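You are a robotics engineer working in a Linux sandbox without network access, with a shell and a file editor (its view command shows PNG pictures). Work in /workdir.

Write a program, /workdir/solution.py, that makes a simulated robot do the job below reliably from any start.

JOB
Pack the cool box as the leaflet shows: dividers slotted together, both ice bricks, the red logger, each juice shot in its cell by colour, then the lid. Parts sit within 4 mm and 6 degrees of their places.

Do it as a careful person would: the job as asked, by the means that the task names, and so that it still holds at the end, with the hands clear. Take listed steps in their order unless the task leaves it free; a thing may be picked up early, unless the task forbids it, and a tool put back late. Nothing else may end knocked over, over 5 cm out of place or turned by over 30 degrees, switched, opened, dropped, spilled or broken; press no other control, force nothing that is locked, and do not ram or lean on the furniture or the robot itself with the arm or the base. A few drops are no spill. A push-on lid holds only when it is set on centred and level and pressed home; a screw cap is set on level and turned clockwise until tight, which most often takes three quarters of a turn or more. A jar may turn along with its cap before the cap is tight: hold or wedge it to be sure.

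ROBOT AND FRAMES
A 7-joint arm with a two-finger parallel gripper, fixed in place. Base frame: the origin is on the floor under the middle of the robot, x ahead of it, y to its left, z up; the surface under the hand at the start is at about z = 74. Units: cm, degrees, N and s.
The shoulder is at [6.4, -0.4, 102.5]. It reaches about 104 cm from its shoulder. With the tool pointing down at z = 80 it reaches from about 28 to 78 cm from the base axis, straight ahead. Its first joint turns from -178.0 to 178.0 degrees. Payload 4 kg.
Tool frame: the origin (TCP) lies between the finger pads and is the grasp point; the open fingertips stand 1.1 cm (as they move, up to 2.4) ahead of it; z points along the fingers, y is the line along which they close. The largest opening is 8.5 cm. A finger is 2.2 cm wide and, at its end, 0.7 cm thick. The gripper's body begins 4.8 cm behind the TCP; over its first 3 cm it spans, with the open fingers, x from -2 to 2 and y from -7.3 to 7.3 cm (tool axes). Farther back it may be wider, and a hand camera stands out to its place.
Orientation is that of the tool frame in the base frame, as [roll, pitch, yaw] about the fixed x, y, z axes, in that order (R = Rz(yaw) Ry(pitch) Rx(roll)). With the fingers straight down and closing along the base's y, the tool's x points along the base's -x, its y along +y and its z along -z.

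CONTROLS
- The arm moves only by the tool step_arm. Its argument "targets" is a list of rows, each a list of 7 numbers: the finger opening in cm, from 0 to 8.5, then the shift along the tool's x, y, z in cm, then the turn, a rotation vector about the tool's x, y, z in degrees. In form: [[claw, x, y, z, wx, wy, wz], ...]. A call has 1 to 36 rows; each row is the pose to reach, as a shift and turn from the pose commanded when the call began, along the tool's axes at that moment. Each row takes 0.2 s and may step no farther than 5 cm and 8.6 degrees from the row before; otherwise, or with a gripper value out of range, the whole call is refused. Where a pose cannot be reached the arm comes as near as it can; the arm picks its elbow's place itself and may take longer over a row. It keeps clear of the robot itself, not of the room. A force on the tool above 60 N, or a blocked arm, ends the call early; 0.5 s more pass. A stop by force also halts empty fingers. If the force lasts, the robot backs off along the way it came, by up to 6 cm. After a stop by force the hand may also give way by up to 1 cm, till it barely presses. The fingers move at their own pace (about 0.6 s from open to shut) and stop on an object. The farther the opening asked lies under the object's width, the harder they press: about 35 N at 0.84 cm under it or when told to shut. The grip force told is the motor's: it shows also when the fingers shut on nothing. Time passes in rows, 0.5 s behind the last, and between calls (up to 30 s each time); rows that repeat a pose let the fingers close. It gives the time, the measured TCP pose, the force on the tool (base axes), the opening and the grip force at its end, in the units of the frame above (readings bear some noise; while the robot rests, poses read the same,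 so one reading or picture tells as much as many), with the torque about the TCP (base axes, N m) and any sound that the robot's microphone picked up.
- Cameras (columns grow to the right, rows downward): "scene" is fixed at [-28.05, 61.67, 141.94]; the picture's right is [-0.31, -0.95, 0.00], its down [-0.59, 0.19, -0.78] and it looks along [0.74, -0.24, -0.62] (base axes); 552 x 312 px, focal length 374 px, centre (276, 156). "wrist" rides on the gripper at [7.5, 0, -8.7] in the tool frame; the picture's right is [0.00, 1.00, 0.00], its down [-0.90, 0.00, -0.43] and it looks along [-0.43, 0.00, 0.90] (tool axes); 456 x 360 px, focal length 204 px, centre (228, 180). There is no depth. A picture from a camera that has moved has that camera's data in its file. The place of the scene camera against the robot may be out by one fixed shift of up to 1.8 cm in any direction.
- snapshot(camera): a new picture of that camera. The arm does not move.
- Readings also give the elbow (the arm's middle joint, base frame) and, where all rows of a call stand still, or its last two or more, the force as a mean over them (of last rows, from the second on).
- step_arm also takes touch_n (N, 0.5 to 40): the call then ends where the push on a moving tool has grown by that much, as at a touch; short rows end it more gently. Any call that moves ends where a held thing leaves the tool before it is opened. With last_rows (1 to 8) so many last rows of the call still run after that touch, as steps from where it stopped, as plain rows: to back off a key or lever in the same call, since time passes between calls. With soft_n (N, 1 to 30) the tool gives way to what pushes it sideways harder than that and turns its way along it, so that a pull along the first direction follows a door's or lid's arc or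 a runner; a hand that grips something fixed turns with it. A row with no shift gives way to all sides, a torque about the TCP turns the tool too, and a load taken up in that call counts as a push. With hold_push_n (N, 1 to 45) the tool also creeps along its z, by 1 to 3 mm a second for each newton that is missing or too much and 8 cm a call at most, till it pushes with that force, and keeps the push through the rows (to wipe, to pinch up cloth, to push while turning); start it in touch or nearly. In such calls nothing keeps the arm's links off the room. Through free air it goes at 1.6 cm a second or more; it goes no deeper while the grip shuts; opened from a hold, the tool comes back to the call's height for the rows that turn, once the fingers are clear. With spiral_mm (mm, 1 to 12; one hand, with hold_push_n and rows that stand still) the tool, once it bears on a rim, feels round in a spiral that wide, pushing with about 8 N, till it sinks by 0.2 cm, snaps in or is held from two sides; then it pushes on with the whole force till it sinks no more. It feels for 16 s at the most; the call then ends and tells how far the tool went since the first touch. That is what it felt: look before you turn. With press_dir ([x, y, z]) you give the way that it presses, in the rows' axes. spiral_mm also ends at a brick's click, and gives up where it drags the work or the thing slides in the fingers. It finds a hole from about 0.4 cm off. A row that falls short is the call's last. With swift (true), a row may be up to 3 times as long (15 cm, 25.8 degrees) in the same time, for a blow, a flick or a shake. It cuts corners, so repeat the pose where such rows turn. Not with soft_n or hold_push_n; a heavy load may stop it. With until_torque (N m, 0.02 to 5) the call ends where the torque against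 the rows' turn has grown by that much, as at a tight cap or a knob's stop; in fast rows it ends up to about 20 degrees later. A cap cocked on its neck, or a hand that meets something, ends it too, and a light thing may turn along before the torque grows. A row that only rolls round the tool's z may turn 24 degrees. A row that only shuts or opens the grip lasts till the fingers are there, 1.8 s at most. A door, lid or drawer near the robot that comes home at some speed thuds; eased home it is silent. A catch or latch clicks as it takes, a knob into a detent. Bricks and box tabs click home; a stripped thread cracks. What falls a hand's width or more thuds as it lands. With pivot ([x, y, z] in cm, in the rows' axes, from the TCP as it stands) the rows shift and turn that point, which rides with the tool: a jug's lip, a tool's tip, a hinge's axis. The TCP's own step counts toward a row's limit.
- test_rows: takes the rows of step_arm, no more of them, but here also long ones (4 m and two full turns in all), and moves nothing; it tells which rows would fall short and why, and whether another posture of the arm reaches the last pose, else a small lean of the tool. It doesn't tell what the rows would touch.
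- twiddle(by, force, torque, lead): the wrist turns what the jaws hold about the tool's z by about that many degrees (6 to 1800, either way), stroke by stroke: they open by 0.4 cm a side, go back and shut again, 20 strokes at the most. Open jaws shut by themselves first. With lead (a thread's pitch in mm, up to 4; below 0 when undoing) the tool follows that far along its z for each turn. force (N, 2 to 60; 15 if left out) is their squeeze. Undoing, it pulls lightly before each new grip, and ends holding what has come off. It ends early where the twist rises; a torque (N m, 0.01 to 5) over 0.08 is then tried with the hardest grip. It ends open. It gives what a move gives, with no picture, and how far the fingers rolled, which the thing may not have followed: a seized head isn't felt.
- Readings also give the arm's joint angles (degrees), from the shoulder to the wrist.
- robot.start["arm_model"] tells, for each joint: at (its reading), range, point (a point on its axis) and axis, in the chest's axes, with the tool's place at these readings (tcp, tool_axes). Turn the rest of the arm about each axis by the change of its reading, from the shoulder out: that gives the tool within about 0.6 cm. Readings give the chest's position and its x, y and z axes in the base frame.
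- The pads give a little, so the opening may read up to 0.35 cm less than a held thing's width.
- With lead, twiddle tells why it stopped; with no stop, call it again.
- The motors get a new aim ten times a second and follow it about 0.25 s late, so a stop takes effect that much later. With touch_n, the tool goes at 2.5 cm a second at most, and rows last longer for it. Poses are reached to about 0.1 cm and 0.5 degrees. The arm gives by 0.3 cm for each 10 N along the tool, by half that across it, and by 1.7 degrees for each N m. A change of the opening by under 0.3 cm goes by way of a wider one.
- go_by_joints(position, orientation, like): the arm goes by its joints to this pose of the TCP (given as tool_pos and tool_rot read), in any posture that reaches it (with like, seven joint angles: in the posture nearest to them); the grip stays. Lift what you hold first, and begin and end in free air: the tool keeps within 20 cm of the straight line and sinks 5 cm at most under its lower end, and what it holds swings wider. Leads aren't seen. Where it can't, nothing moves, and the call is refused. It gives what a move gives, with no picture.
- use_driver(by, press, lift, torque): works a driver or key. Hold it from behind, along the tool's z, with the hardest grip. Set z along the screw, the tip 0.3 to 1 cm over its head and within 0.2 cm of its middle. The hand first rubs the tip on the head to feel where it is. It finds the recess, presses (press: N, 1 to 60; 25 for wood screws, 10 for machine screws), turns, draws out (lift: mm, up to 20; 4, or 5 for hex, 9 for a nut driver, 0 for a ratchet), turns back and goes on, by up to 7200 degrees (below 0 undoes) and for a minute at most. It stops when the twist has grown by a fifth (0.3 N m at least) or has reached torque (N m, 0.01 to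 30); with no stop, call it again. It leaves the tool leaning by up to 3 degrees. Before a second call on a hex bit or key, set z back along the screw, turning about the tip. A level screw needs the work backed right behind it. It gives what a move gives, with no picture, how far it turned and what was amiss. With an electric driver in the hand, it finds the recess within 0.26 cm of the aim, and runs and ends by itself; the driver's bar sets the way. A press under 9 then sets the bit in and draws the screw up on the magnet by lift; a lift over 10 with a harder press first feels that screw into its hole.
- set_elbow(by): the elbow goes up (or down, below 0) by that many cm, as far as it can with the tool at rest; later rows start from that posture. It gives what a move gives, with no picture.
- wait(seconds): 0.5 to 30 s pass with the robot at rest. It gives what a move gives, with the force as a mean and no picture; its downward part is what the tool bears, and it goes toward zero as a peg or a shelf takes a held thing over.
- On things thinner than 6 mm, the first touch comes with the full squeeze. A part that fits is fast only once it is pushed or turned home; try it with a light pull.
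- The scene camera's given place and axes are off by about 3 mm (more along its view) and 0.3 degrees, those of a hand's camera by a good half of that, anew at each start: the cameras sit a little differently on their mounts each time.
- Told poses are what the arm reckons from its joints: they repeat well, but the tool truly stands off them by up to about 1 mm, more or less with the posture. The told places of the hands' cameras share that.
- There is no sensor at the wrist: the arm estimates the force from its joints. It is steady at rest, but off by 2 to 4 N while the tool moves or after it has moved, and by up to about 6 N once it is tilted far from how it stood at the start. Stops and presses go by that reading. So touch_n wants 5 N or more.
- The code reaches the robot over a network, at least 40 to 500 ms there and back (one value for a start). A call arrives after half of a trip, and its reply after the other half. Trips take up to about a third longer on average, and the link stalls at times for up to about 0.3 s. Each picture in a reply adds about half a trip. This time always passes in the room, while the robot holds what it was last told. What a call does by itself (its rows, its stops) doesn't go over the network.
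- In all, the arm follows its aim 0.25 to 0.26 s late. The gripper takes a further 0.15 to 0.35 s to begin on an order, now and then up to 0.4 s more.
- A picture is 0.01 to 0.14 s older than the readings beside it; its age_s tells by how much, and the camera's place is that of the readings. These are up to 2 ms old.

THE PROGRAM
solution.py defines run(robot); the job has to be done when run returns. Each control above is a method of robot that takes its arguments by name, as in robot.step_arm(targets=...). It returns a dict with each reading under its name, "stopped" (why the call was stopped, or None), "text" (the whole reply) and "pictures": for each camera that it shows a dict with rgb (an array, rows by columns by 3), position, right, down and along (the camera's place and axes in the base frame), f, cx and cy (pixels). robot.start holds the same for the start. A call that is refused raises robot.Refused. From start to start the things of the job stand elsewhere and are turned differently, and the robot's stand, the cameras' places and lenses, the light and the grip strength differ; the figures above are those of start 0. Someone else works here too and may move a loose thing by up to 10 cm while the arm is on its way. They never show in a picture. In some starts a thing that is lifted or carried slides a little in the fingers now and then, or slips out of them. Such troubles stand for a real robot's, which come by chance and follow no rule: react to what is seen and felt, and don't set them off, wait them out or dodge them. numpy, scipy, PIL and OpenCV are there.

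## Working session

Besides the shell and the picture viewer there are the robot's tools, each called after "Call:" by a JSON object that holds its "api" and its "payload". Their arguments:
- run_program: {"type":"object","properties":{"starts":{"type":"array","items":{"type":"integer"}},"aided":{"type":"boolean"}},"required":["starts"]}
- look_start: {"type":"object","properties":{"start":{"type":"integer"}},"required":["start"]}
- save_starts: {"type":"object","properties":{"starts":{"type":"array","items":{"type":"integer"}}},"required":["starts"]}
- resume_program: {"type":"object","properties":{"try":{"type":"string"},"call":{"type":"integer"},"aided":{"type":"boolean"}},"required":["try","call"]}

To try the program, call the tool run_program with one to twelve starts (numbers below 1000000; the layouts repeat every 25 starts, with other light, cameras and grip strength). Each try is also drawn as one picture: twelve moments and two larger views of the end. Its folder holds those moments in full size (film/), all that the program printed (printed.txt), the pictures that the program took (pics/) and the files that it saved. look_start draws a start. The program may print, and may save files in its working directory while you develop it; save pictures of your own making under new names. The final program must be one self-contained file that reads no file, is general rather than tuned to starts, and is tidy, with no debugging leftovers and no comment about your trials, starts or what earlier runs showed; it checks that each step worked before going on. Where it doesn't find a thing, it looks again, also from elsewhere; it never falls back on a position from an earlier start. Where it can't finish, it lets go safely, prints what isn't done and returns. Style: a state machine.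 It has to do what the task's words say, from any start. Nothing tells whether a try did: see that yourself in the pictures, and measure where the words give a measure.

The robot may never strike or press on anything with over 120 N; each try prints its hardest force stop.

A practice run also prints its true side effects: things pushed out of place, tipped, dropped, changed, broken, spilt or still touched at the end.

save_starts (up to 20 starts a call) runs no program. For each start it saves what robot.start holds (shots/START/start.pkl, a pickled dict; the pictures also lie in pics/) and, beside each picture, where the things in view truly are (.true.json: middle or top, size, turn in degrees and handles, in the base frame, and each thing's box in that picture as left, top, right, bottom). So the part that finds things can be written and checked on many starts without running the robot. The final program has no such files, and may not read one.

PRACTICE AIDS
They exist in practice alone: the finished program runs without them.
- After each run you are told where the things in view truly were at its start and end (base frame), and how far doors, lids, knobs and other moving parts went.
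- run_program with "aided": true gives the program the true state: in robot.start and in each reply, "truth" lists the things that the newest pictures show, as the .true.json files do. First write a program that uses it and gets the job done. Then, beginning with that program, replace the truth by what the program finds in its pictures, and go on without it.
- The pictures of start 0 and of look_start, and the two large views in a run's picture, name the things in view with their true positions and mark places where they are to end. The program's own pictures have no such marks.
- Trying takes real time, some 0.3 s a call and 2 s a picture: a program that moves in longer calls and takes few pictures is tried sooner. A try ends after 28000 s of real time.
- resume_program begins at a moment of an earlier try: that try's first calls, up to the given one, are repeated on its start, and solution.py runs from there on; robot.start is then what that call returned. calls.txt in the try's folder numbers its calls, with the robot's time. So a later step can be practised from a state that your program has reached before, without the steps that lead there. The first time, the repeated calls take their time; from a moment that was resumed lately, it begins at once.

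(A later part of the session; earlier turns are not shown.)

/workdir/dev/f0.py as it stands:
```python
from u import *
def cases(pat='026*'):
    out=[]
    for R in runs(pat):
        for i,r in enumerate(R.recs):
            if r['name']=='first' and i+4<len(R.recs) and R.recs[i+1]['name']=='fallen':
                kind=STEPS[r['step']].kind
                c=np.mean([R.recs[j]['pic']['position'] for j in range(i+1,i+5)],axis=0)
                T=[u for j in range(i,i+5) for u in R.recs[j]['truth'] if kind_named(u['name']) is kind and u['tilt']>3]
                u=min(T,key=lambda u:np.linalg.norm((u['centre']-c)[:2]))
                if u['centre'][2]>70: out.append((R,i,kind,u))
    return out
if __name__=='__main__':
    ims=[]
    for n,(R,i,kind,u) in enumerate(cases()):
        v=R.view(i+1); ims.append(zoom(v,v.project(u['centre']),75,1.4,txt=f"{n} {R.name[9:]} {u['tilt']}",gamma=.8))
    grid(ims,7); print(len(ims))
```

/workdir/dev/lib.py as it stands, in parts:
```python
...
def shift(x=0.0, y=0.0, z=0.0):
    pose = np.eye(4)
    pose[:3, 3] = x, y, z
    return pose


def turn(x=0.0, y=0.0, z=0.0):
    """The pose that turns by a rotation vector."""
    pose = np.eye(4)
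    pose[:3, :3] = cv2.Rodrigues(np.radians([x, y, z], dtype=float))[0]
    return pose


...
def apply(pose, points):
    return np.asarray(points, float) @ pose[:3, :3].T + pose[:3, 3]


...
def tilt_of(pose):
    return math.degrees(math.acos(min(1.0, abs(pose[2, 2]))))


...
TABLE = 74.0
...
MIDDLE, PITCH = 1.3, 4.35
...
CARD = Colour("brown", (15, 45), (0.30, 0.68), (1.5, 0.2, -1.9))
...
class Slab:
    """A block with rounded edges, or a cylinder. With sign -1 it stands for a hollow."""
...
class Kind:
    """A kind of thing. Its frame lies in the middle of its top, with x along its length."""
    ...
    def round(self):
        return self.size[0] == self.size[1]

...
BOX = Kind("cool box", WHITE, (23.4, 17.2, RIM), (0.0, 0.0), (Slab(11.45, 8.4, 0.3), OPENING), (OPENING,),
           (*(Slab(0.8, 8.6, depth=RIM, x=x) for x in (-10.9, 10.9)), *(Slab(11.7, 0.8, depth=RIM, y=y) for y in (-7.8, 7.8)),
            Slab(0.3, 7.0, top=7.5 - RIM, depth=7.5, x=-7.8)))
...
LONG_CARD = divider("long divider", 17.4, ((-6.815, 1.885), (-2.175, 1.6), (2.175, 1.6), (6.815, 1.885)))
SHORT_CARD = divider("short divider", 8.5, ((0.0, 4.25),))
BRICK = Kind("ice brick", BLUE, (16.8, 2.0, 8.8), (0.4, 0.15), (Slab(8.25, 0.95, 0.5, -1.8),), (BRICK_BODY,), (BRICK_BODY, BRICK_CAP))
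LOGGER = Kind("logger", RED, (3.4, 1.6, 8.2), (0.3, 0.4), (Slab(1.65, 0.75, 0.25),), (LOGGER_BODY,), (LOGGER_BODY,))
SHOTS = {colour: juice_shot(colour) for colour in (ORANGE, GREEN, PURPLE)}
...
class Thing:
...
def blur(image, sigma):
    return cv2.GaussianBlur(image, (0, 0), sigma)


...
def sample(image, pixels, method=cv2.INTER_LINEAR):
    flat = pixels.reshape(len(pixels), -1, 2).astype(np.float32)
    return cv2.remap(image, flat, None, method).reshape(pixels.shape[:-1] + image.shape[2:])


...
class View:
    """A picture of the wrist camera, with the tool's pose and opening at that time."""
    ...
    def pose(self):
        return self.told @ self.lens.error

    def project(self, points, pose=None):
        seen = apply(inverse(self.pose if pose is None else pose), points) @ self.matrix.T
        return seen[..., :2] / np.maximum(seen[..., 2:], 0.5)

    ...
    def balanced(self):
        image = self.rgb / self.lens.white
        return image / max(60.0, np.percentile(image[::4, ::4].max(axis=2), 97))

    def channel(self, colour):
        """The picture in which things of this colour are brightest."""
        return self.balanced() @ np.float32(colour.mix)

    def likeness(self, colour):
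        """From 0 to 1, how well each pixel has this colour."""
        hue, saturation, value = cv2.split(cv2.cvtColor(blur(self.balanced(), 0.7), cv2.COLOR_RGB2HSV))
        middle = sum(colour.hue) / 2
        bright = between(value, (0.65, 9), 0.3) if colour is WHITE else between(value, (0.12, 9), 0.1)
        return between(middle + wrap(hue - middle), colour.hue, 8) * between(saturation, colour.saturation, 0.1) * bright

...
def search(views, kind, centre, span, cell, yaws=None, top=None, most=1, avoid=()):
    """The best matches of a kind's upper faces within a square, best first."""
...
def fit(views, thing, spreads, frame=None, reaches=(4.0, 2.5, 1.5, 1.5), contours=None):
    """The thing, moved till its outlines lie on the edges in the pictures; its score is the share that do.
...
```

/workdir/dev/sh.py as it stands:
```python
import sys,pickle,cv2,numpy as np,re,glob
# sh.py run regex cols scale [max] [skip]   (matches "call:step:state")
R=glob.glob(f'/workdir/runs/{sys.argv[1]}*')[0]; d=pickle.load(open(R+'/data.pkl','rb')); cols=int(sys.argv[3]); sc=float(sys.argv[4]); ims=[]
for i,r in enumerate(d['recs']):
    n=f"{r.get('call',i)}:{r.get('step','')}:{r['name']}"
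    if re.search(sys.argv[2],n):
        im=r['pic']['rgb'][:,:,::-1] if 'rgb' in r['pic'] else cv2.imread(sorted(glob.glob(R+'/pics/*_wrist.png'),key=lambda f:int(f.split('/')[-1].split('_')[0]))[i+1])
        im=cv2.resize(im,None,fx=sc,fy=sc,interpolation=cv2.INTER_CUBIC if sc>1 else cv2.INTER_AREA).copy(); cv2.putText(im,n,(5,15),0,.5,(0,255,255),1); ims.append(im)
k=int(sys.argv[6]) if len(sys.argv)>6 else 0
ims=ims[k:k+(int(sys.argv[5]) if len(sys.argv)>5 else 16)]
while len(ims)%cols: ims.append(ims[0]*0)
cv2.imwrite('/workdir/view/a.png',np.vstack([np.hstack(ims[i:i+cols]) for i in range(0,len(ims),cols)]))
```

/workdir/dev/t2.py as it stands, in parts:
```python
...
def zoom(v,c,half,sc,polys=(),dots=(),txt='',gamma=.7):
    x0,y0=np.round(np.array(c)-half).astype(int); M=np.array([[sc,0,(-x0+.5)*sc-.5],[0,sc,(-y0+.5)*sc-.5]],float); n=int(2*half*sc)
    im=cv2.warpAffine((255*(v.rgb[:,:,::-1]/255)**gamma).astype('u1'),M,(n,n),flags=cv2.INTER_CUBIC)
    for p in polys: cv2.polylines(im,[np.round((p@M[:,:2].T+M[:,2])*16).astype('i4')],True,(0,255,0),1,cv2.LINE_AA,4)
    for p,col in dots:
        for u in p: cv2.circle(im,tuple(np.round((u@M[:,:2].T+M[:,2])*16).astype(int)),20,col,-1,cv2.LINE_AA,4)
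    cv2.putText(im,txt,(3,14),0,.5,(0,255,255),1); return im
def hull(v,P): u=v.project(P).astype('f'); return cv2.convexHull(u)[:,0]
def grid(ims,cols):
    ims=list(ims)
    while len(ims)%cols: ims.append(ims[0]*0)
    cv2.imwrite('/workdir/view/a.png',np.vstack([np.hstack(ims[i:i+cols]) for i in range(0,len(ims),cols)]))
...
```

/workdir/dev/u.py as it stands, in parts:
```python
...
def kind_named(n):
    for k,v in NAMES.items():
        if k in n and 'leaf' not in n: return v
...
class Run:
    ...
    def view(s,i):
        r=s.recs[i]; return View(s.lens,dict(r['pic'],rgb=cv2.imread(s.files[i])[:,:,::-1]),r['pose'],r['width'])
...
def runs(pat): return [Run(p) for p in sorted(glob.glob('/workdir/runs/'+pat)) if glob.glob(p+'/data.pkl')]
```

```bash
cd /workdir/dev && cat > f1.py <<'E'
from f0 import *
@functools.lru_cache(maxsize=None)
def lying(kind):
    length,width,height=kind.size
    face=Slab(length/2,height/2,0.2)
    return Kind(kind.name,kind.colour,(length,height,width),(1.0 if width<1 else -0.3*width,0),(face,),(face,),(face,))
def marks(kind):
    if kind is LONG_CARD: return [(x,0,z) for x in(-PITCH,0,PITCH) for z in(-.4,-1.2,-2.2)]
    if kind is SHORT_CARD: return [(0,0,z) for z in(-5.8,-5,-4)]
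    if kind is LOGGER: return [(x,-.8,z) for x in(-.8,.8) for z in(-1.2,-2.2)]
    return [(x,0,z) for x in(-1.7,1.7) for z in(-.4,-1.0)]
def find_fallen(views,kind,centre,verbose=False):
    flat=lying(kind); h=kind.height
    found=[t for rise in(-1,0.3,1.6) for t in search(views,flat,centre,5.0,0.2,top=TABLE+flat.foot[0]+flat.height+rise)]
    best=max(found,key=lambda t:t.score)
    frame=best.pose@shift(z=-kind.size[1]*0.2)
    res=[]
    card=kind.colour is CARD
    for flip in (0,) if card else (0,180):
        for tilt in ((0,0),(30,0),(-30,0),(0,20),(0,-20)) if card else ((0,0),):
            f=frame@turn(*tilt)
            t=Thing(kind,f@turn(z=flip)@shift(y=h/2)@turn(x=-90))
            res.append(fit(views,t,[1,1,1.5,20,0 if kind.round else 20,15],f,(10,7,5,3.5,2.5,1.5,1.5),kind.solids))
    if verbose: print([round(t.score,2) for t in found],[round(t.score,2) for t in res],end=' ')
    def tint(t):
        pts=apply(t.pose,marks(kind))[None]
        return sum(sample(blur(v.channel(kind.colour),.6),v.project(pts)).mean() for v in views)/len(views)
    t=max(res,key=lambda t:t.score)
    both=[t,Thing(kind,t.pose@shift(z=-h)@turn(y=180),t.score)] if card else res
    if verbose: print('tint',[round(float(tint(t)),2) for t in both],end=' ')
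    return min(both,key=tint)
if __name__=='__main__':
  ims=[]
  for n,(R,i,kind,u) in enumerate(cases()):
    if kind is BRICK: continue
    views=[R.view(j) for j in range(i+1,i+5)]; t0=time.time()
    print(n,kind.name[:6],end=' ')
    t=find_fallen(views,kind,np.array(u['centre'])+[1.5,-1,0],True)
    c=apply(t.pose,[0,0,-kind.height/2]); print('err',c-u['centre'],'tilt',round(math.degrees(math.acos(t.pose[2,2]))),u['tilt'],f'{time.time()-t0:.1f}s')
    v=views[0]; ims.append(zoom(v,v.project(u['centre']),75,1.3,[hull(v,apply(t.pose,s.corners)) for s in kind.solids],[(v.project(apply(t.pose,marks(kind))),(255,0,255))],txt=f"{n}",gamma=.8))
  grid(ims,7)
E
python3 f1.py
```

```text
0 logger [0.66, 0.82, 0.48] [np.float64(0.84), np.float64(0.84)] tint [0.08, 0.84] err [ 0.07 -0.14  0.09] tilt 87 90 0.8s
1 orange [0.32, 0.42, 0.38] [np.float64(0.38), np.float64(0.5)] tint [0.46, 0.06] err [-0.   -0.21 -0.15] tilt 107 108 1.0s
2 short  [0.51, 0.47, 0.48] [np.float64(0.94), np.float64(0.94), np.float64(0.94), np.float64(0.94), np.float64(0.95)] tint [0.41, 0.18] err [ 0.02 -0.01 -0.08] tilt 122 122 0.9s
3 long d [0.47, 0.66, 0.62] [np.float64(0.8), np.float64(0.8), np.float64(0.8), np.float64(0.8), np.float64(0.8)] tint [0.16, 0.48] err [ 0.01  0.1  -0.07] tilt 89 90 2.1s
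4 long d [0.58, 0.7, 0.61] [np.float64(0.92), np.float64(0.92), np.float64(0.92), np.float64(0.92), np.float64(0.92)] tint [0.53, 0.27] err [-0.03  0.05 -0.11] tilt 87 87 2.4s
6 purple [0.37, 0.45, 0.3] [np.float64(0.38), np.float64(0.45)] tint [0.25, 0.07] err [ 0.06  0.12 -0.08] tilt 91 90 0.8s
7 orange [0.36, 0.46, 0.43] [np.float64(0.34), np.float64(0.53)] tint [0.24, 0.1] err [ 0.05 -0.02 -0.24] tilt 66 70 0.8s
8 orange [0.33, 0.33, 0.2] [np.float64(0.25), np.float64(0.37)] tint [0.48, 0.3] err [ 0.13 -0.02 -0.44] tilt 87 90 0.7s
9 short  [0.55, 0.67, 0.64] [np.float64(0.94), np.float64(0.94), np.float64(0.95), np.float64(0.94), np.float64(0.95)] tint [0.53, 0.3] err [ 0.16  0.06 -0.21] tilt 64 65 1.0s
10 short  [0.45, 0.51, 0.52] [np.float64(0.77), np.float64(0.77), np.float64(0.77), np.float64(0.77), np.float64(0.77)] tint [0.42, 0.34] err [ 0.15 -0.02 -0.07] tilt 99 98 1.3s
12 orange [0.45, 0.48, 0.31] [np.float64(0.53), np.float64(0.43)] tint [0.07, 0.37] err [ 0.04 -0.07 -0.23] tilt 89 90 0.9s
13 short  [0.06, 0.12, 0.1] [np.float64(0.24), np.float64(0.26), np.float64(0.29), np.float64(0.24), np.float64(0.24)] tint [0.14, 0.02] err [-1.2   1.   -3.41] tilt 59 5 1.3s
14 short  [0.45, 0.74, 0.79] [np.float64(0.78), np.float64(0.81), np.float64(0.81), np.float64(0.79), np.float64(0.8)] tint [0.14, 0.53] err [0.05 0.   0.1 ] tilt 91 90 1.2s
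15 short  [0.51, 0.61, 0.62] [np.float64(0.46), np.float64(0.45), np.float64(0.46), np.float64(0.45), np.float64(0.45)] tint [0.29, 0.13] err [0.21 0.28 0.78] tilt 102 122 1.3s
16 short  [0.3, 0.35, 0.37] [np.float64(0.35), np.float64(0.33), np.float64(0.33), np.float64(0.36), np.float64(0.33)] tint [0.12, 0.31] err [ 1.16  0.84 -1.68] tilt 111 31 1.2s
17 long d [0.53, 0.67, 0.65] [np.float64(0.93), np.float64(0.93), np.float64(0.92), np.float64(0.93), np.float64(0.93)] tint [0.53, 0.17] err [ 0.   -0.01 -0.14] tilt 77 77 3.4s
19 logger [0.66, 0.86, 0.51] [np.float64(0.88), np.float64(0.88)] tint [0.77, 0.06] err [0.01 0.02 0.02] tilt 90 90 0.9s
20 purple [0.39, 0.43, 0.3] [np.float64(0.44), np.float64(0.55)] tint [0.16, 0.09] err [ 0.04  0.04 -0.31] tilt 88 90 1.0s
21 orange [0.23, 0.23, 0.16] [np.float64(0.29), np.float64(0.36)] tint [0.33, -0.08] err [ 0.08  0.07 -0.37] tilt 88 90 1.0s
22 logger [0.65, 0.87, 0.52] [np.float64(0.87), np.float64(0.87)] tint [0.05, 0.8] err [ 0.2 -0.2  0.1] tilt 88 90 1.1s
23 purple [0.47, 0.52, 0.36] [np.float64(0.45), np.float64(0.52)] tint [0.35, 0.07] err [ 0.16 -0.34 -0.24] tilt 87 90 1.2s
24 orange [0.41, 0.49, 0.36] [np.float64(0.44), np.float64(0.56)] tint [0.41, 0.05] err [ 0.22 -0.31 -0.09] tilt 90 90 1.1s
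25 short  [0.76, 0.58, 0.38] [np.float64(0.96), np.float64(0.96), np.float64(0.96), np.float64(0.96), np.float64(0.96)] tint [0.45, 0.26] err [ 0.05 -0.03 -0.13] tilt 91 90 1.2s
26 short  [0.12, 0.12, 0.1] [np.float64(0.39), np.float64(0.4), np.float64(0.35), np.float64(0.39), np.float64(0.4)] tint [0.16, -0.06] err [-0.94  0.25 -2.18] tilt 95 5 1.2s
27 orange [0.33, 0.38, 0.27] [np.float64(0.3), np.float64(0.41)] tint [0.24, 0.03] err [ 0.   -0.04 -0.33] tilt 89 90 0.8s
```

View /workdir/view/a.png

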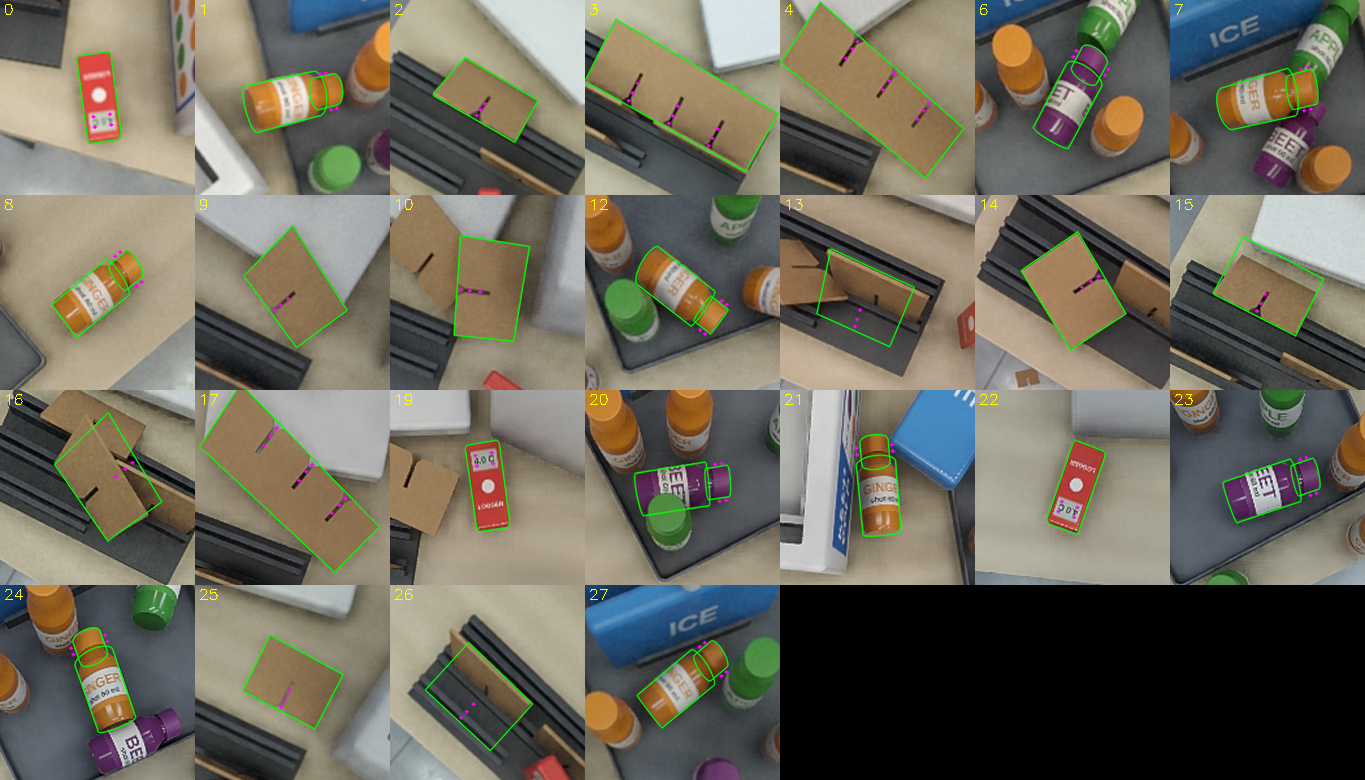

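```bash
cd /workdir/dev && cat > f2.py <<'E'
from f1 import *
import lib
ch0=View.channel
def like(v,c): return v.likeness(c)
def norm(v,c):
    b=v.balanced(); return (b@np.float32(c.mix))/(b.mean(axis=2)+.25)*.8
for n,(R,i,kind,u) in enumerate(cases()):
    if kind is BRICK or u['tilt']<10: continue
    views=[R.view(j) for j in range(i+1,i+5)]; flat=lying(kind); h=kind.height
    View.channel=ch0
    best=search(views,flat,np.array(u['centre'])+[1.5,-1,0],5.0,0.2,top=TABLE+1.5+kind.size[1]/2*0.4)[0]
    print(n,kind.name[:6],f'{best.score:.2f}',end=' ')
    for c,reaches in ((ch0,(6,4,2.5,1.5,1.5)),(like,(10,7,5,3.5,2.5,1.5,1.5)),(norm,(10,7,5,3.5,2.5,1.5,1.5))):
        View.channel=c; f=best.pose@shift(z=-kind.size[1]*.2)
        t=max((fit(views,Thing(kind,f@turn(z=flip)@shift(y=h/2)@turn(x=-90)),[1,1,1.5,20,0 if kind.round else 20,15],f,reaches,kind.solids) for flip in(0,180)),key=lambda t:t.score)
        cc=apply(t.pose,[0,0,-kind.height/2]); print(f'| {t.score:.2f}',cc-u['centre'],round(tilt_of(t.pose)-90+abs(90-u['tilt'])),end=' ')
    print()
E
python3 f2.py; cat > f3.py <<'E'
from f1 import *
for R in runs('026*'):
    I=[i for i,r in enumerate(R.recs) if r['name']=='rescan']
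    if not I: continue
    views=[R.view(i) for i in I]; box=Thing(BOX,R.recs[-1]['box'])
    T={tuple(u['centre']):u for r in R.recs[-14:] for u in r['truth'] if kind_named(u['name']) and u['tilt']>20 and 'leaf' not in u['name']}
    print(R.name,[(u['name'][:6],u['centre'][:2]) for u in T.values()])
    for kind in (LONG_CARD,SHORT_CARD,LOGGER,*SHOTS.values()):
        f=search(views,lying(kind),box.place,55.0,0.3,top=TABLE+1.5+kind.size[1]*.2,most=3,avoid=[box])
        s=[f"{t.score:.2f}"+('*' if any(kind_named(u['name']) is kind and np.linalg.norm((t.place-u['centre'])[:2])<2 for u in T.values()) else '') for t in f]
        print('    ',kind.name[:6],*s,end='')
    print()
E
python3 f3.py
```

```text
0 logger 0.76 | 0.83 [ 0.07 -0.14  0.08] -3 | 0.95 [ 0.08 -0.12  0.04] 0 | 0.89 [ 0.06 -0.15  0.07] -3 
1 orange 0.38 | 0.49 [-0.   -0.21 -0.16] 1 | 0.27 [ 0.07 -0.31 -0.32] 2 | 0.45 [ 0.06 -0.35 -0.14] -1 
2 short  0.47 | 0.94 [ 0.02 -0.01 -0.08] 0 | 0.68 [ 0.08 -0.11  0.  ] 4 | 0.78 [ 0.03 -0.1  -0.1 ] 2 
3 long d 0.65 | 0.80 [ 0.01  0.1  -0.07] -1 | 0.42 [0.33 0.13 0.09] -7 | 0.69 [ 0.04  0.28 -0.19] -5 
4 long d 0.70 | 0.92 [-0.03  0.05 -0.11] 0 | 0.43 [-0.07  0.03  0.19] 2 | 0.77 [-0.03  0.06 -0.15] 0 
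6 purple 0.44 | 0.45 [ 0.05  0.12 -0.07] -1 | 0.40 [ 0.17  0.13 -0.12] -1 | 0.41 [ 0.24  0.07 -0.09] -2 
7 orange 0.42 | 0.51 [ 0.06 -0.05 -0.33] -2 | 0.36 [ 0.09  0.04 -0.35] -5 | 0.44 [ 0.02 -0.05 -0.19] -3 
8 orange 0.36 | 0.37 [ 0.13 -0.02 -0.44] -3 | 0.33 [ 0.14  0.   -0.56] -3 | 0.36 [ 0.13 -0.02 -0.43] -3 
9 short  0.67 | 0.95 [ 0.16  0.06 -0.21] -1 | 0.69 [ 0.12 -0.05 -0.12] 2 | 0.88 [ 0.16  0.07 -0.26] -1 
10 short  0.51 | 0.77 [ 0.15 -0.02 -0.07] -1 | 0.30 [ 0.17 -0.08  0.57] -1 | 0.58 [0.1  0.03 0.1 ] 1 
12 orange 0.49 | 0.53 [ 0.04 -0.07 -0.23] -1 | 0.27 [ 0.03 -0.11 -0.46] -4 | 0.49 [-0.02 -0.12 -0.05] -1 
14 short  0.73 | 0.79 [ 0.04 -0.    0.11] -1 | 0.52 [ 0.07 -0.11  0.4 ] -1 | 0.67 [ 0.04 -0.16  0.37] -5 
15 short  0.61 | 0.45 [0.19 0.31 0.64] 20 | 0.57 [ 0.06 -0.03  0.24] 6 | 0.43 [0.14 0.2  0.84] 21 
16 short  0.35 | 0.34 [ 1.3   0.92 -2.49] 53 | 0.35 [ 1.05  0.78 -1.66] 37 | 0.39 [ 1.16  0.88 -2.16] 47 
17 long d 0.67 | 0.93 [ 0.   -0.01 -0.14] 0 | 0.59 [-0.03 -0.08  0.01] 3 | 0.83 [ 0.01 -0.01 -0.17] 1 
19 logger 0.82 | 0.87 [0.01 0.02 0.07] -1 | 0.94 [0.04 0.08 0.07] 0 | 0.95 [0.01 0.03 0.07] 0 
20 purple 0.42 | 0.55 [ 0.04  0.04 -0.32] -2 | 0.38 [ 0.03  0.03 -0.37] -4 | 0.49 [ 0.04  0.01 -0.44] -3 
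21 orange 0.23 | 0.35 [ 0.09  0.07 -0.38] -2 | 0.27 [ 0.13  0.13 -0.4 ] -1 | 0.31 [-0.05 -0.11 -0.06] -13 
22 logger 0.83 | 0.87 [ 0.2 -0.2  0.1] -2 | 1.00 [ 0.23 -0.18  0.14] 0 | 0.98 [ 0.22 -0.2   0.15] -1 
23 purple 0.51 | 0.53 [ 0.16 -0.34 -0.24] -3 | 0.49 [ 0.17 -0.39 -0.11] -3 | 0.48 [ 0.18 -0.37 -0.2 ] -3 
24 orange 0.48 | 0.56 [ 0.22 -0.31 -0.09] 0 | 0.36 [ 0.27 -0.28 -0.22] -2 | 0.59 [ 0.27 -0.28 -0.01] -2 
25 short  0.59 | 0.96 [ 0.05 -0.03 -0.13] -1 | 0.66 [ 0.04 -0.08  0.17] 0 | 0.97 [ 0.05 -0.04 -0.16] -1 
27 orange 0.37 | 0.41 [ 0.   -0.04 -0.33] -1 | 0.25 [ 0.04 -0.02 -0.55] -2 | 0.44 [-0.05 -0.04 -0.14] -2 
026_start200 [('red te', [29.7, 41.6]), ('orange', [58.5, 29.8])]
     long d 0.45 0.09 0.06     short  0.39 0.38 0.13     logger 0.65*     orange 0.38 0.35     green  0.20 0.18     purple 0.25 0.17
026_start201 [('short ', [18.3, 68.9]), ('short ', [3.0, 61.9])]
     long d 0.30 0.29 0.09     short  0.75* 0.50* 0.12     logger 0.33     orange 0.44 0.30     green  0.20 0.19     purple 0.14 0.12
026_start202 [('long c', [26.0, 64.4]), ('red te', [-31.7, -6.7])]
     long d 0.74* 0.12 0.08     short  0.63 0.62 0.17     logger     orange 0.30 0.25 0.19     green  0.18 0.16     purple 0.27 0.22
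026_start203 [('long c', [31.5, 61.7]), ('blue i', [73.5, 41.4]), ('orange', [62.9, 26.2]), ('green ', [69.7, 23.7]), ('purple', [60.4, 22.6]), ('orange', [69.1, 5.5])]
     long d 0.70* 0.24 0.08     short  0.66 0.59 0.36     logger 0.19     orange 0.48* 0.34* 0.21     green  0.40* 0.18     purple 0.35* 0.23
026_start204 [('short ', [26.9, 58.6]), ('short ', [30.3, 53.2]), ('short ', [18.1, 63.9]), ('blue i', [72.0, 36.1]), ('orange', [51.6, 20.8]), ('orange', [54.9, 11.8])]
     long d 0.45 0.26 0.15     short  0.75* 0.55* 0.37     logger 0.19     orange 0.51 0.47* 0.12     green  0.26 0.23     purple 0.23 0.17
026_start208 [('long c', [30.0, 50.5]), ('red te', [38.6, 42.2]), ('blue i', [69.9, 31.7]), ('purple', [58.5, 16.6]), ('blue i', [70.0, 31.7]), ('orange', [58.1, 34.9]), ('purple', [60.1, 17.5])]
     long d 0.73* 0.11 0.06     short  0.60 0.59 0.20     logger 0.76*     orange 0.28 0.24 0.18     green  0.29 0.26     purple 0.50* 0.30
026_start209 [('red te', [37.8, 39.0]), ('purple', [61.2, 16.8]), ('green ', [74.1, 18.7]), ('orange', [63.3, 20.5]), ('purple', [59.4, 15.7])]
     long d 0.22 0.09 0.07     short  0.21 0.18 0.13     logger 0.79*     orange 0.49* 0.26 0.15     green  0.51* 0.23     purple 0.51* 0.22
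026_start221 [('short ', [53.7, 21.1]), ('orange', [54.8, -17.8])]
     long d 0.19 0.10 0.08     short  0.57* 0.11 0.11     logger 0.18     orange 0.38 0.25 0.21     green  0.22 0.15     purple 0.19 0.10
```

```bash
cd /workdir/runs && sed -n '/^LOCATE 12 /,$p' 026_start205/log.txt | cut -c1-150 | head -14; grep -E "search (green|orange|purple|logger|short|long)" 026_start205/log.txt | head -7 | cut -c1-200; cd ../dev; python3 sh.py 026_start205 '^(143|145):' 2 1.2; cat > f4.py <<'E'
from f1 import *
for R in runs('026*'):
    I=[i for i,r in enumerate(R.recs) if r['name']=='rescan']
    if not I: continue
    views=[R.view(i) for i in I]; box=Thing(BOX,R.recs[-1]['box'])
    T={tuple(u['centre']):u for r in R.recs[-14:] for u in r['truth'] if kind_named(u['name']) and u['tilt']<20 and 'leaf' not in u['name']}
    print(R.name[9:],end='')
    for kind in (LONG_CARD,SHORT_CARD,LOGGER,*SHOTS.values()):
        f=search(views,kind,box.place,55.0,0.25,most=5,avoid=[box])
        s=[f"{t.score:.2f}"+('*' if any(kind_named(u['name']) is kind and np.linalg.norm((t.place-u['centre'])[:2])<2 for u in T.values()) else '') for t in f if t.score>.2]
        print(' |',kind.name[:6],*s,end='')
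    print()
E
python3 f4.py
```

```text
LOCATE 12 green juice shot call 141 t 243.4
      search green jui 0.88[67.45 20.72] 0.74[54.49 23.44]
AIM 12 green juice shot call 143 t 245.8
      fit green jui 0.90 d[-0.03  0.03  0.08][ 0.  0. -0.] err[ 0.03 -0.05 -0.07] yaw0.0 tilt0.0/0
      fit green jui 0.98 d[ 0.01 -0.01 -0.  ][-0.  0. -0.] err[ 0.03 -0.06 -0.07] yaw0.0 tilt0.0/0
PICK 12 green juice shot call 147 t 252.1
    call 149 stopped in row 6: the force on the tool changed by as much a [1.1 0.8 1.6] 4.45 
LOCATE 12 green juice shot call 150 t 256.6
      search green jui 0.88[67.46 20.76] 0.68[54.5  23.48]
AIM 12 green juice shot call 153 t 259.8
      fit green jui 0.86 d[-0.02  0.02  0.09][0. 0. 0.] err[ 0.01 -0.02 -0.06] yaw0.0 tilt0.0/0
      fit green jui 0.93 d[ 0.   -0.01 -0.  ][-0.  0. -0.] err[ 0.02 -0.04 -0.06] yaw0.0 tilt0.0/0
PICK 12 green juice shot call 157 t 265.9
    call 159 stopped in row 6: the force on the tool changed by as much a [1.3 0.6 1.8] 4.45 
      search long divi 0.52[24.86 58.63]
      search short div 0.57[18.36 59.88] 0.46[26.36 51.88] 0.45[15.86 57.38]
      search logger 0.83[34.11 46.63]
      search purple ju 0.87[71.61 16.88] 0.86[58.61 19.63]
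      search orange ju 0.86[63.61 24.88] 0.85[59.61 28.63] 0.84[54.86 12.63] 0.82[75.11  6.13]
      search green jui 0.87[67.61 20.88] 0.86[54.61 23.63]
      search long divi 0.73[24.86 58.79]
200 | long d 0.44* 0.36 0.21 | short  0.52* 0.48* 0.43* 0.35 0.32 | logger | orange 0.85* 0.85* 0.84* 0.35 0.23 | green  0.86* 0.85* | purple 0.85* 0.84
201 | long d 0.26 | short  0.49* 0.20 | logger 0.86* | orange 0.86* 0.85* 0.85* 0.85* | green  0.87* 0.86* | purple 0.87 0.80*
202 | long d 0.27 0.21 | short  0.50* 0.41* 0.24* | logger | orange 0.87* 0.87* 0.86* 0.83* 0.25 | green  0.87* 0.82* 0.21 | purple 0.86* 0.32
203 | long d 0.38 | short  0.54* 0.48* 0.42* | logger 0.82* | orange 0.86* 0.85* 0.55 | green  0.81* 0.21 | purple 0.85
204 | long d | short  | logger 0.80* | orange 0.85* 0.81* 0.58 0.27 | green  0.86* 0.86* | purple 0.84* 0.82
208 | long d 0.42 | short  0.57* 0.56* 0.49* | logger | orange 0.86* 0.86* 0.84* | green  0.85* 0.85* | purple 0.86 0.37 0.22
209 | long d 0.58* 0.42 0.23 | short  0.54* 0.46* 0.45* 0.44 0.43 | logger | orange 0.86* 0.85* 0.84* | green  0.84* 0.21* | purple 0.86 0.31
221 | long d 0.47 | short  0.59* 0.57* | logger 0.87* | orange 0.85* 0.84* 0.84* | green  0.86* 0.83* | purple 0.83 0.55*
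```

View /workdir/view/a.png

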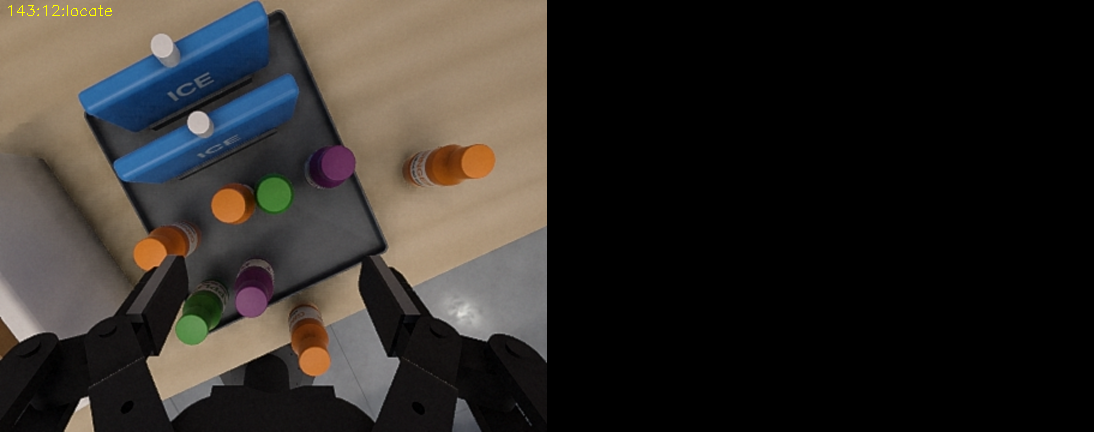

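```bash
cd /workdir && ls . dev src && wc -l src/*.py && cat src/a_geom.py src/b_arm.py
```

```text
.:
dev
pics
runs
shots
solution.py
src
start0
view

dev:
__pycache__
ba.pkl
base.py
build.py
cal.pkl
cal1.py
cal2.py
cal3.py
col.py
d1.py
ed.py
f0.py
f1.py
f2.py
f3.py
f4.py
inj1.py
inj2.py
inj3.py
inj4.py
kin.py
lib.py
log.py
m1.py
m2.py
m3.py
m4.py
meas.py
mont.py
mt.py
p0.pkl
p1.py
p2.py
r1.py
r2.py
r3.py
r4.py
res.py
sh.py
smoke.sh
t1.py
t2.py
t3.py
t4.py
t5.py
t6.py
t7.py
t8.py
u.py
u1.py
u2.py
u3.py
u4.py
u5.py
u6.py
u7.py
u8.py
u9.py
v1.py
x1.py
x2.py
x3.py
x4.py

src:
a_geom.py
b_arm.py
c_parts.py
d_view.py
e_fit.py
f_plan.py
g_job.py
   85 src/a_geom.py
  164 src/b_arm.py
  200 src/c_parts.py
  142 src/d_view.py
  121 src/e_fit.py
  103 src/f_plan.py
  429 src/g_job.py
 1244 total
"""Packs the cool box as the leaflet shows. Units are cm, degrees and N; poses are 4 x 4 matrices."""
import enum
import functools
import itertools
import math
from dataclasses import dataclass

import cv2
import numpy as np
from scipy.spatial.transform import Rotation

# ------------------------------------------------------------------ geometry

UP = np.array([0.0, 0.0, 1.0])


def shift(x=0.0, y=0.0, z=0.0):
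    pose = np.eye(4)
    pose[:3, 3] = x, y, z
    return pose


def turn(x=0.0, y=0.0, z=0.0):
    """The pose that turns by a rotation vector."""
    pose = np.eye(4)
    pose[:3, :3] = cv2.Rodrigues(np.radians([x, y, z], dtype=float))[0]
    return pose


def upright(x, y, z, yaw=0.0):
    return shift(x, y, z) @ turn(z=yaw)


def inverse(pose):
    return np.linalg.inv(pose)


def apply(pose, points):
    return np.asarray(points, float) @ pose[:3, :3].T + pose[:3, 3]


def turn_about(point, vector):
    return shift(*point) @ turn(*vector) @ shift(*-np.asarray(point))


def rotation_vector(pose):
    return Rotation.from_matrix(pose[:3, :3]).as_rotvec(degrees=True)


def wrap(angle, period=360.0):
    return (angle + period / 2) % period - period / 2


def heading(vector):
    return math.degrees(math.atan2(vector[1], vector[0]))


def yaw_of(pose):
    return heading(pose[:2, 0])


def tilt_of(pose):
    return math.degrees(math.acos(min(1.0, abs(pose[2, 2]))))


def gap(a, b):
    """The distance and the angle between two poses."""
    return np.linalg.norm(a[:3, 3] - b[:3, 3]), np.linalg.norm(rotation_vector(inverse(a) @ b))


def blend(a, b, part):
    step = inverse(a) @ b
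    return a @ shift(*step[:3, 3] * part) @ turn(*rotation_vector(step) * part)


def unit(vectors):
    return vectors / (np.linalg.norm(vectors, axis=-1, keepdims=True) + 1e-12)


DOWN = turn(x=180.0)


def tool_down(position, yaw, tilt=0.0):
    """A tool pose with the fingers down, the camera toward yaw, and the fingers tilted toward the camera's side."""
    return upright(*position, yaw) @ DOWN @ turn(y=tilt)


# ------------------------------------------------------------------ the arm

UPPER_ARM, FOREARM, WRIST_LENGTH = 42.08, 31.43, 30.95
REACH = 72.6
OPEN = 8.5


def tip_ahead(opening):
    """How far the fingertips stand ahead of the TCP."""
    return math.sqrt(5.715 ** 2 - (opening / 2 - 0.49) ** 2) - 3.25


def pads(opening):
    """The point between the pads about which a held thing turns, in the tool frame."""
    return np.array([0.0, 0.0, tip_ahead(opening) - 0.7])


def swing_and_yaw(pose):
    """Splits a tool's orientation into a level rotation vector after a turn about the vertical."""
    axis = np.cross(-UP, pose[:3, 2])
    swing = unit(axis) * math.degrees(math.atan2(np.linalg.norm(axis), -pose[2, 2]))
    return swing, yaw_of(turn(*-swing) @ pose)


class Arm:
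    """Moves the tool along paths of absolute poses and keeps the latest readings."""

    def __init__(self, robot):
        self.robot = robot
        model = robot.start["arm_model"]
        chest = np.array(robot.start["chest position"])
        self.shoulder = chest + [*model["point"][0][:2], model["point"][1][2]]
        self.read(robot.start)
        self.aim = self.pose.copy()
        self.opening = min(OPEN, self.width)

    def read(self, reply):
        self.pose = shift(*reply["tool_pos"])
        self.pose[:3, :3] = Rotation.from_euler("xyz", reply["tool_rot"], degrees=True).as_matrix()
        self.width = reply["grip_width"]
        self.force = np.array(reply["force"])
        self.joints = np.array(reply["joint angles"])
        self.stopped = reply["stopped"]

    def wrist(self, pose):
        """The wrist's centre, seen from the shoulder."""
        return pose[:3, 3] - WRIST_LENGTH * pose[:3, 2] - self.shoulder

    def stretch(self, pose):
        return np.linalg.norm(self.wrist(pose))

    def roll(self, pose):
        """About where the last joint stands in this pose."""
        return wrap(swing_and_yaw(pose)[1] - heading(self.wrist(pose)))

    def posture(self, pose):
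        """The joint angles that give this pose with the elbow up."""
        wrist = self.wrist(pose)
        elbow = math.acos(np.clip((wrist @ wrist - UPPER_ARM ** 2 - FOREARM ** 2) / (2 * UPPER_ARM * FOREARM), -1, 1))
        shoulder = (math.atan2(np.linalg.norm(wrist[:2]), wrist[2])
                    - math.atan2(FOREARM * math.sin(elbow), UPPER_ARM + FOREARM * math.cos(elbow)))
        forearm = turn(z=heading(wrist)) @ turn(y=math.degrees(shoulder + elbow))
        hand = (inverse(forearm) @ pose @ turn(z=180.0))[:3, :3]
        return np.array([heading(wrist), math.degrees(shoulder), 0.0, math.degrees(elbow), -heading(hand[:, 2]),
                         math.degrees(math.acos(np.clip(hand[2, 2], -1, 1))), -heading([-hand[2, 0], hand[2, 1]])])

    def lean(self, pose, pivot=None, reach=REACH):
        """The pose, leant about the pivot as little as brings it within reach."""
        pivot = pose[:3, 3] if pivot is None else pivot
        for _ in range(8):
            wrist = self.wrist(pose)
            excess = np.linalg.norm(wrist) - reach
            if excess < 0.005:
                break
            axis = np.cross(unit(wrist), wrist + self.shoulder - pivot)
            axis[2] = 0.0
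            pose = turn_about(pivot, unit(axis) * min(10.0, math.degrees(excess / np.linalg.norm(axis)))) @ pose
        return pose

    def line(self, start, end, step=4.0, angle=7.5):
        """Poses from start to end that ease in and out, keep away from the robot, and keep the last joint from its stop."""
        (swing0, yaw0), (swing1, yaw1) = swing_and_yaw(start), swing_and_yaw(end)
        sweep = wrap(heading(self.wrist(end)) - heading(self.wrist(start))) + self.roll(end) - self.roll(start)
        if abs(wrap(yaw1 - yaw0)) < 30.0:
            sweep = wrap(yaw1 - yaw0)
        spin = math.hypot(sweep, np.linalg.norm(swing1 - swing0))
        count = max(1, math.ceil(max(gap(start, end)[0] / step, spin / angle)))
        speeds = np.r_[0.5, np.ones(count - 1), 0.5]
        berth = min(42.0, *(np.linalg.norm((pose[:3, 3] - self.shoulder)[:2]) - 1.0 for pose in (start, end)))
        poses = []
        for part in np.cumsum(speeds) / speeds.sum():
            position = start[:3, 3] + part * (end[:3, 3] - start[:3, 3])
            outward = (position - self.shoulder) * [1.0, 1.0, 0.0]
            position += unit(outward) * max(0.0, berth - np.linalg.norm(outward))
            swing = swing0 + part * (swing1 - swing0)
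            poses.append(shift(*position) @ turn(*swing) @ turn(z=yaw0 + part * sweep) @ DOWN)
        return poses

    def follow(self, poses, opening=None, **options):
        """Sends the poses as rows. Returns whether the arm went all the way."""
        self.opening = float(np.clip(self.opening if opening is None else opening, 0.0, OPEN))
        queue = []
        for a, b in zip([self.aim, *poses], poses):
            distance, angle = gap(a, b)
            count = math.ceil(max(distance / 4.8, angle / 8.3, 1.0))
            queue += [blend(a, b, k / count) for k in range(1, count + 1)]
        while queue:
            path = [self.aim]
            while queue and len(path) <= 36 and gap(self.aim, queue[0])[1] < 150.0:
                path.append(queue.pop(0))
            steps = [inverse(self.aim) @ pose for pose in path[1:]]
            rows = [[self.opening, *step[:3, 3].tolist(), *rotation_vector(step).tolist()] for step in steps]
            self.read(self.robot.step_arm(targets=rows, **options))
            if self.stopped:
                self.aim = self.nearest(path) if "row's line" in self.stopped else self.pose.copy()
                return False
            distance, angle = gap(path[-1], self.pose)
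            if max(distance, angle / 3.0) > 1.0 + 0.15 * np.linalg.norm(self.force):
                self.aim = self.pose.copy()
                return False
            # The rows count from the commanded pose, which is never told: long free moves keep its reckoning true.
            self.aim = blend(path[-1], self.pose, 0.25 if not options and gap(path[0], path[-1])[0] > 5.0 else 0.0)
        return True

    def nearest(self, path):
        """The pose on the path that is nearest to the tool."""
        poses = [blend(a, b, part) for a, b in zip(path, path[1:]) for part in np.linspace(0, 1, 6)]
        return min(poses, key=lambda pose: np.dot(gap(pose, self.pose), [1.0, 0.1]))

    def way(self, start, end, step=4.0):
        return [self.lean(pose) for pose in self.line(start, end, step)]

    def move(self, pose, opening=None, step=4.0, **options):
        return self.follow(self.way(self.aim, pose, step), opening, **options)

    def cramped(self):
        return self.joints[1] < -10.0 or abs(self.joints[2]) > 55.0 or abs(self.joints[4]) > 80.0 or self.joints[5] < 5.0

    def unwind(self, pose):
        """Goes to a pose in free air by the joints, ending with the elbow up."""
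        angles = Rotation.from_matrix(pose[:3, :3]).as_euler("xyz", degrees=True)
        try:
            self.read(self.robot.go_by_joints(position=pose[:3, 3].tolist(), orientation=angles.tolist(),
                                              like=self.posture(pose).tolist()))
        except self.robot.Refused:
            return False
        arrived = not self.stopped and gap(pose, self.pose)[0] < 0.5
        self.aim = pose.copy() if arrived else self.pose.copy()
        return arrived

    def grip(self, opening):
        return self.follow([self.aim], opening)

    def press(self, force):
        """From a touch, pushes straight down with about this force for a moment. Returns the pose under that load."""
        start = self.aim
        for depth in np.arange(0.4, 3.0, 0.4):
            if not self.follow([shift(z=-depth) @ start] * 3) or self.force[2] > force:
                break
        loaded = self.pose
        self.follow([start])
        return loaded
```

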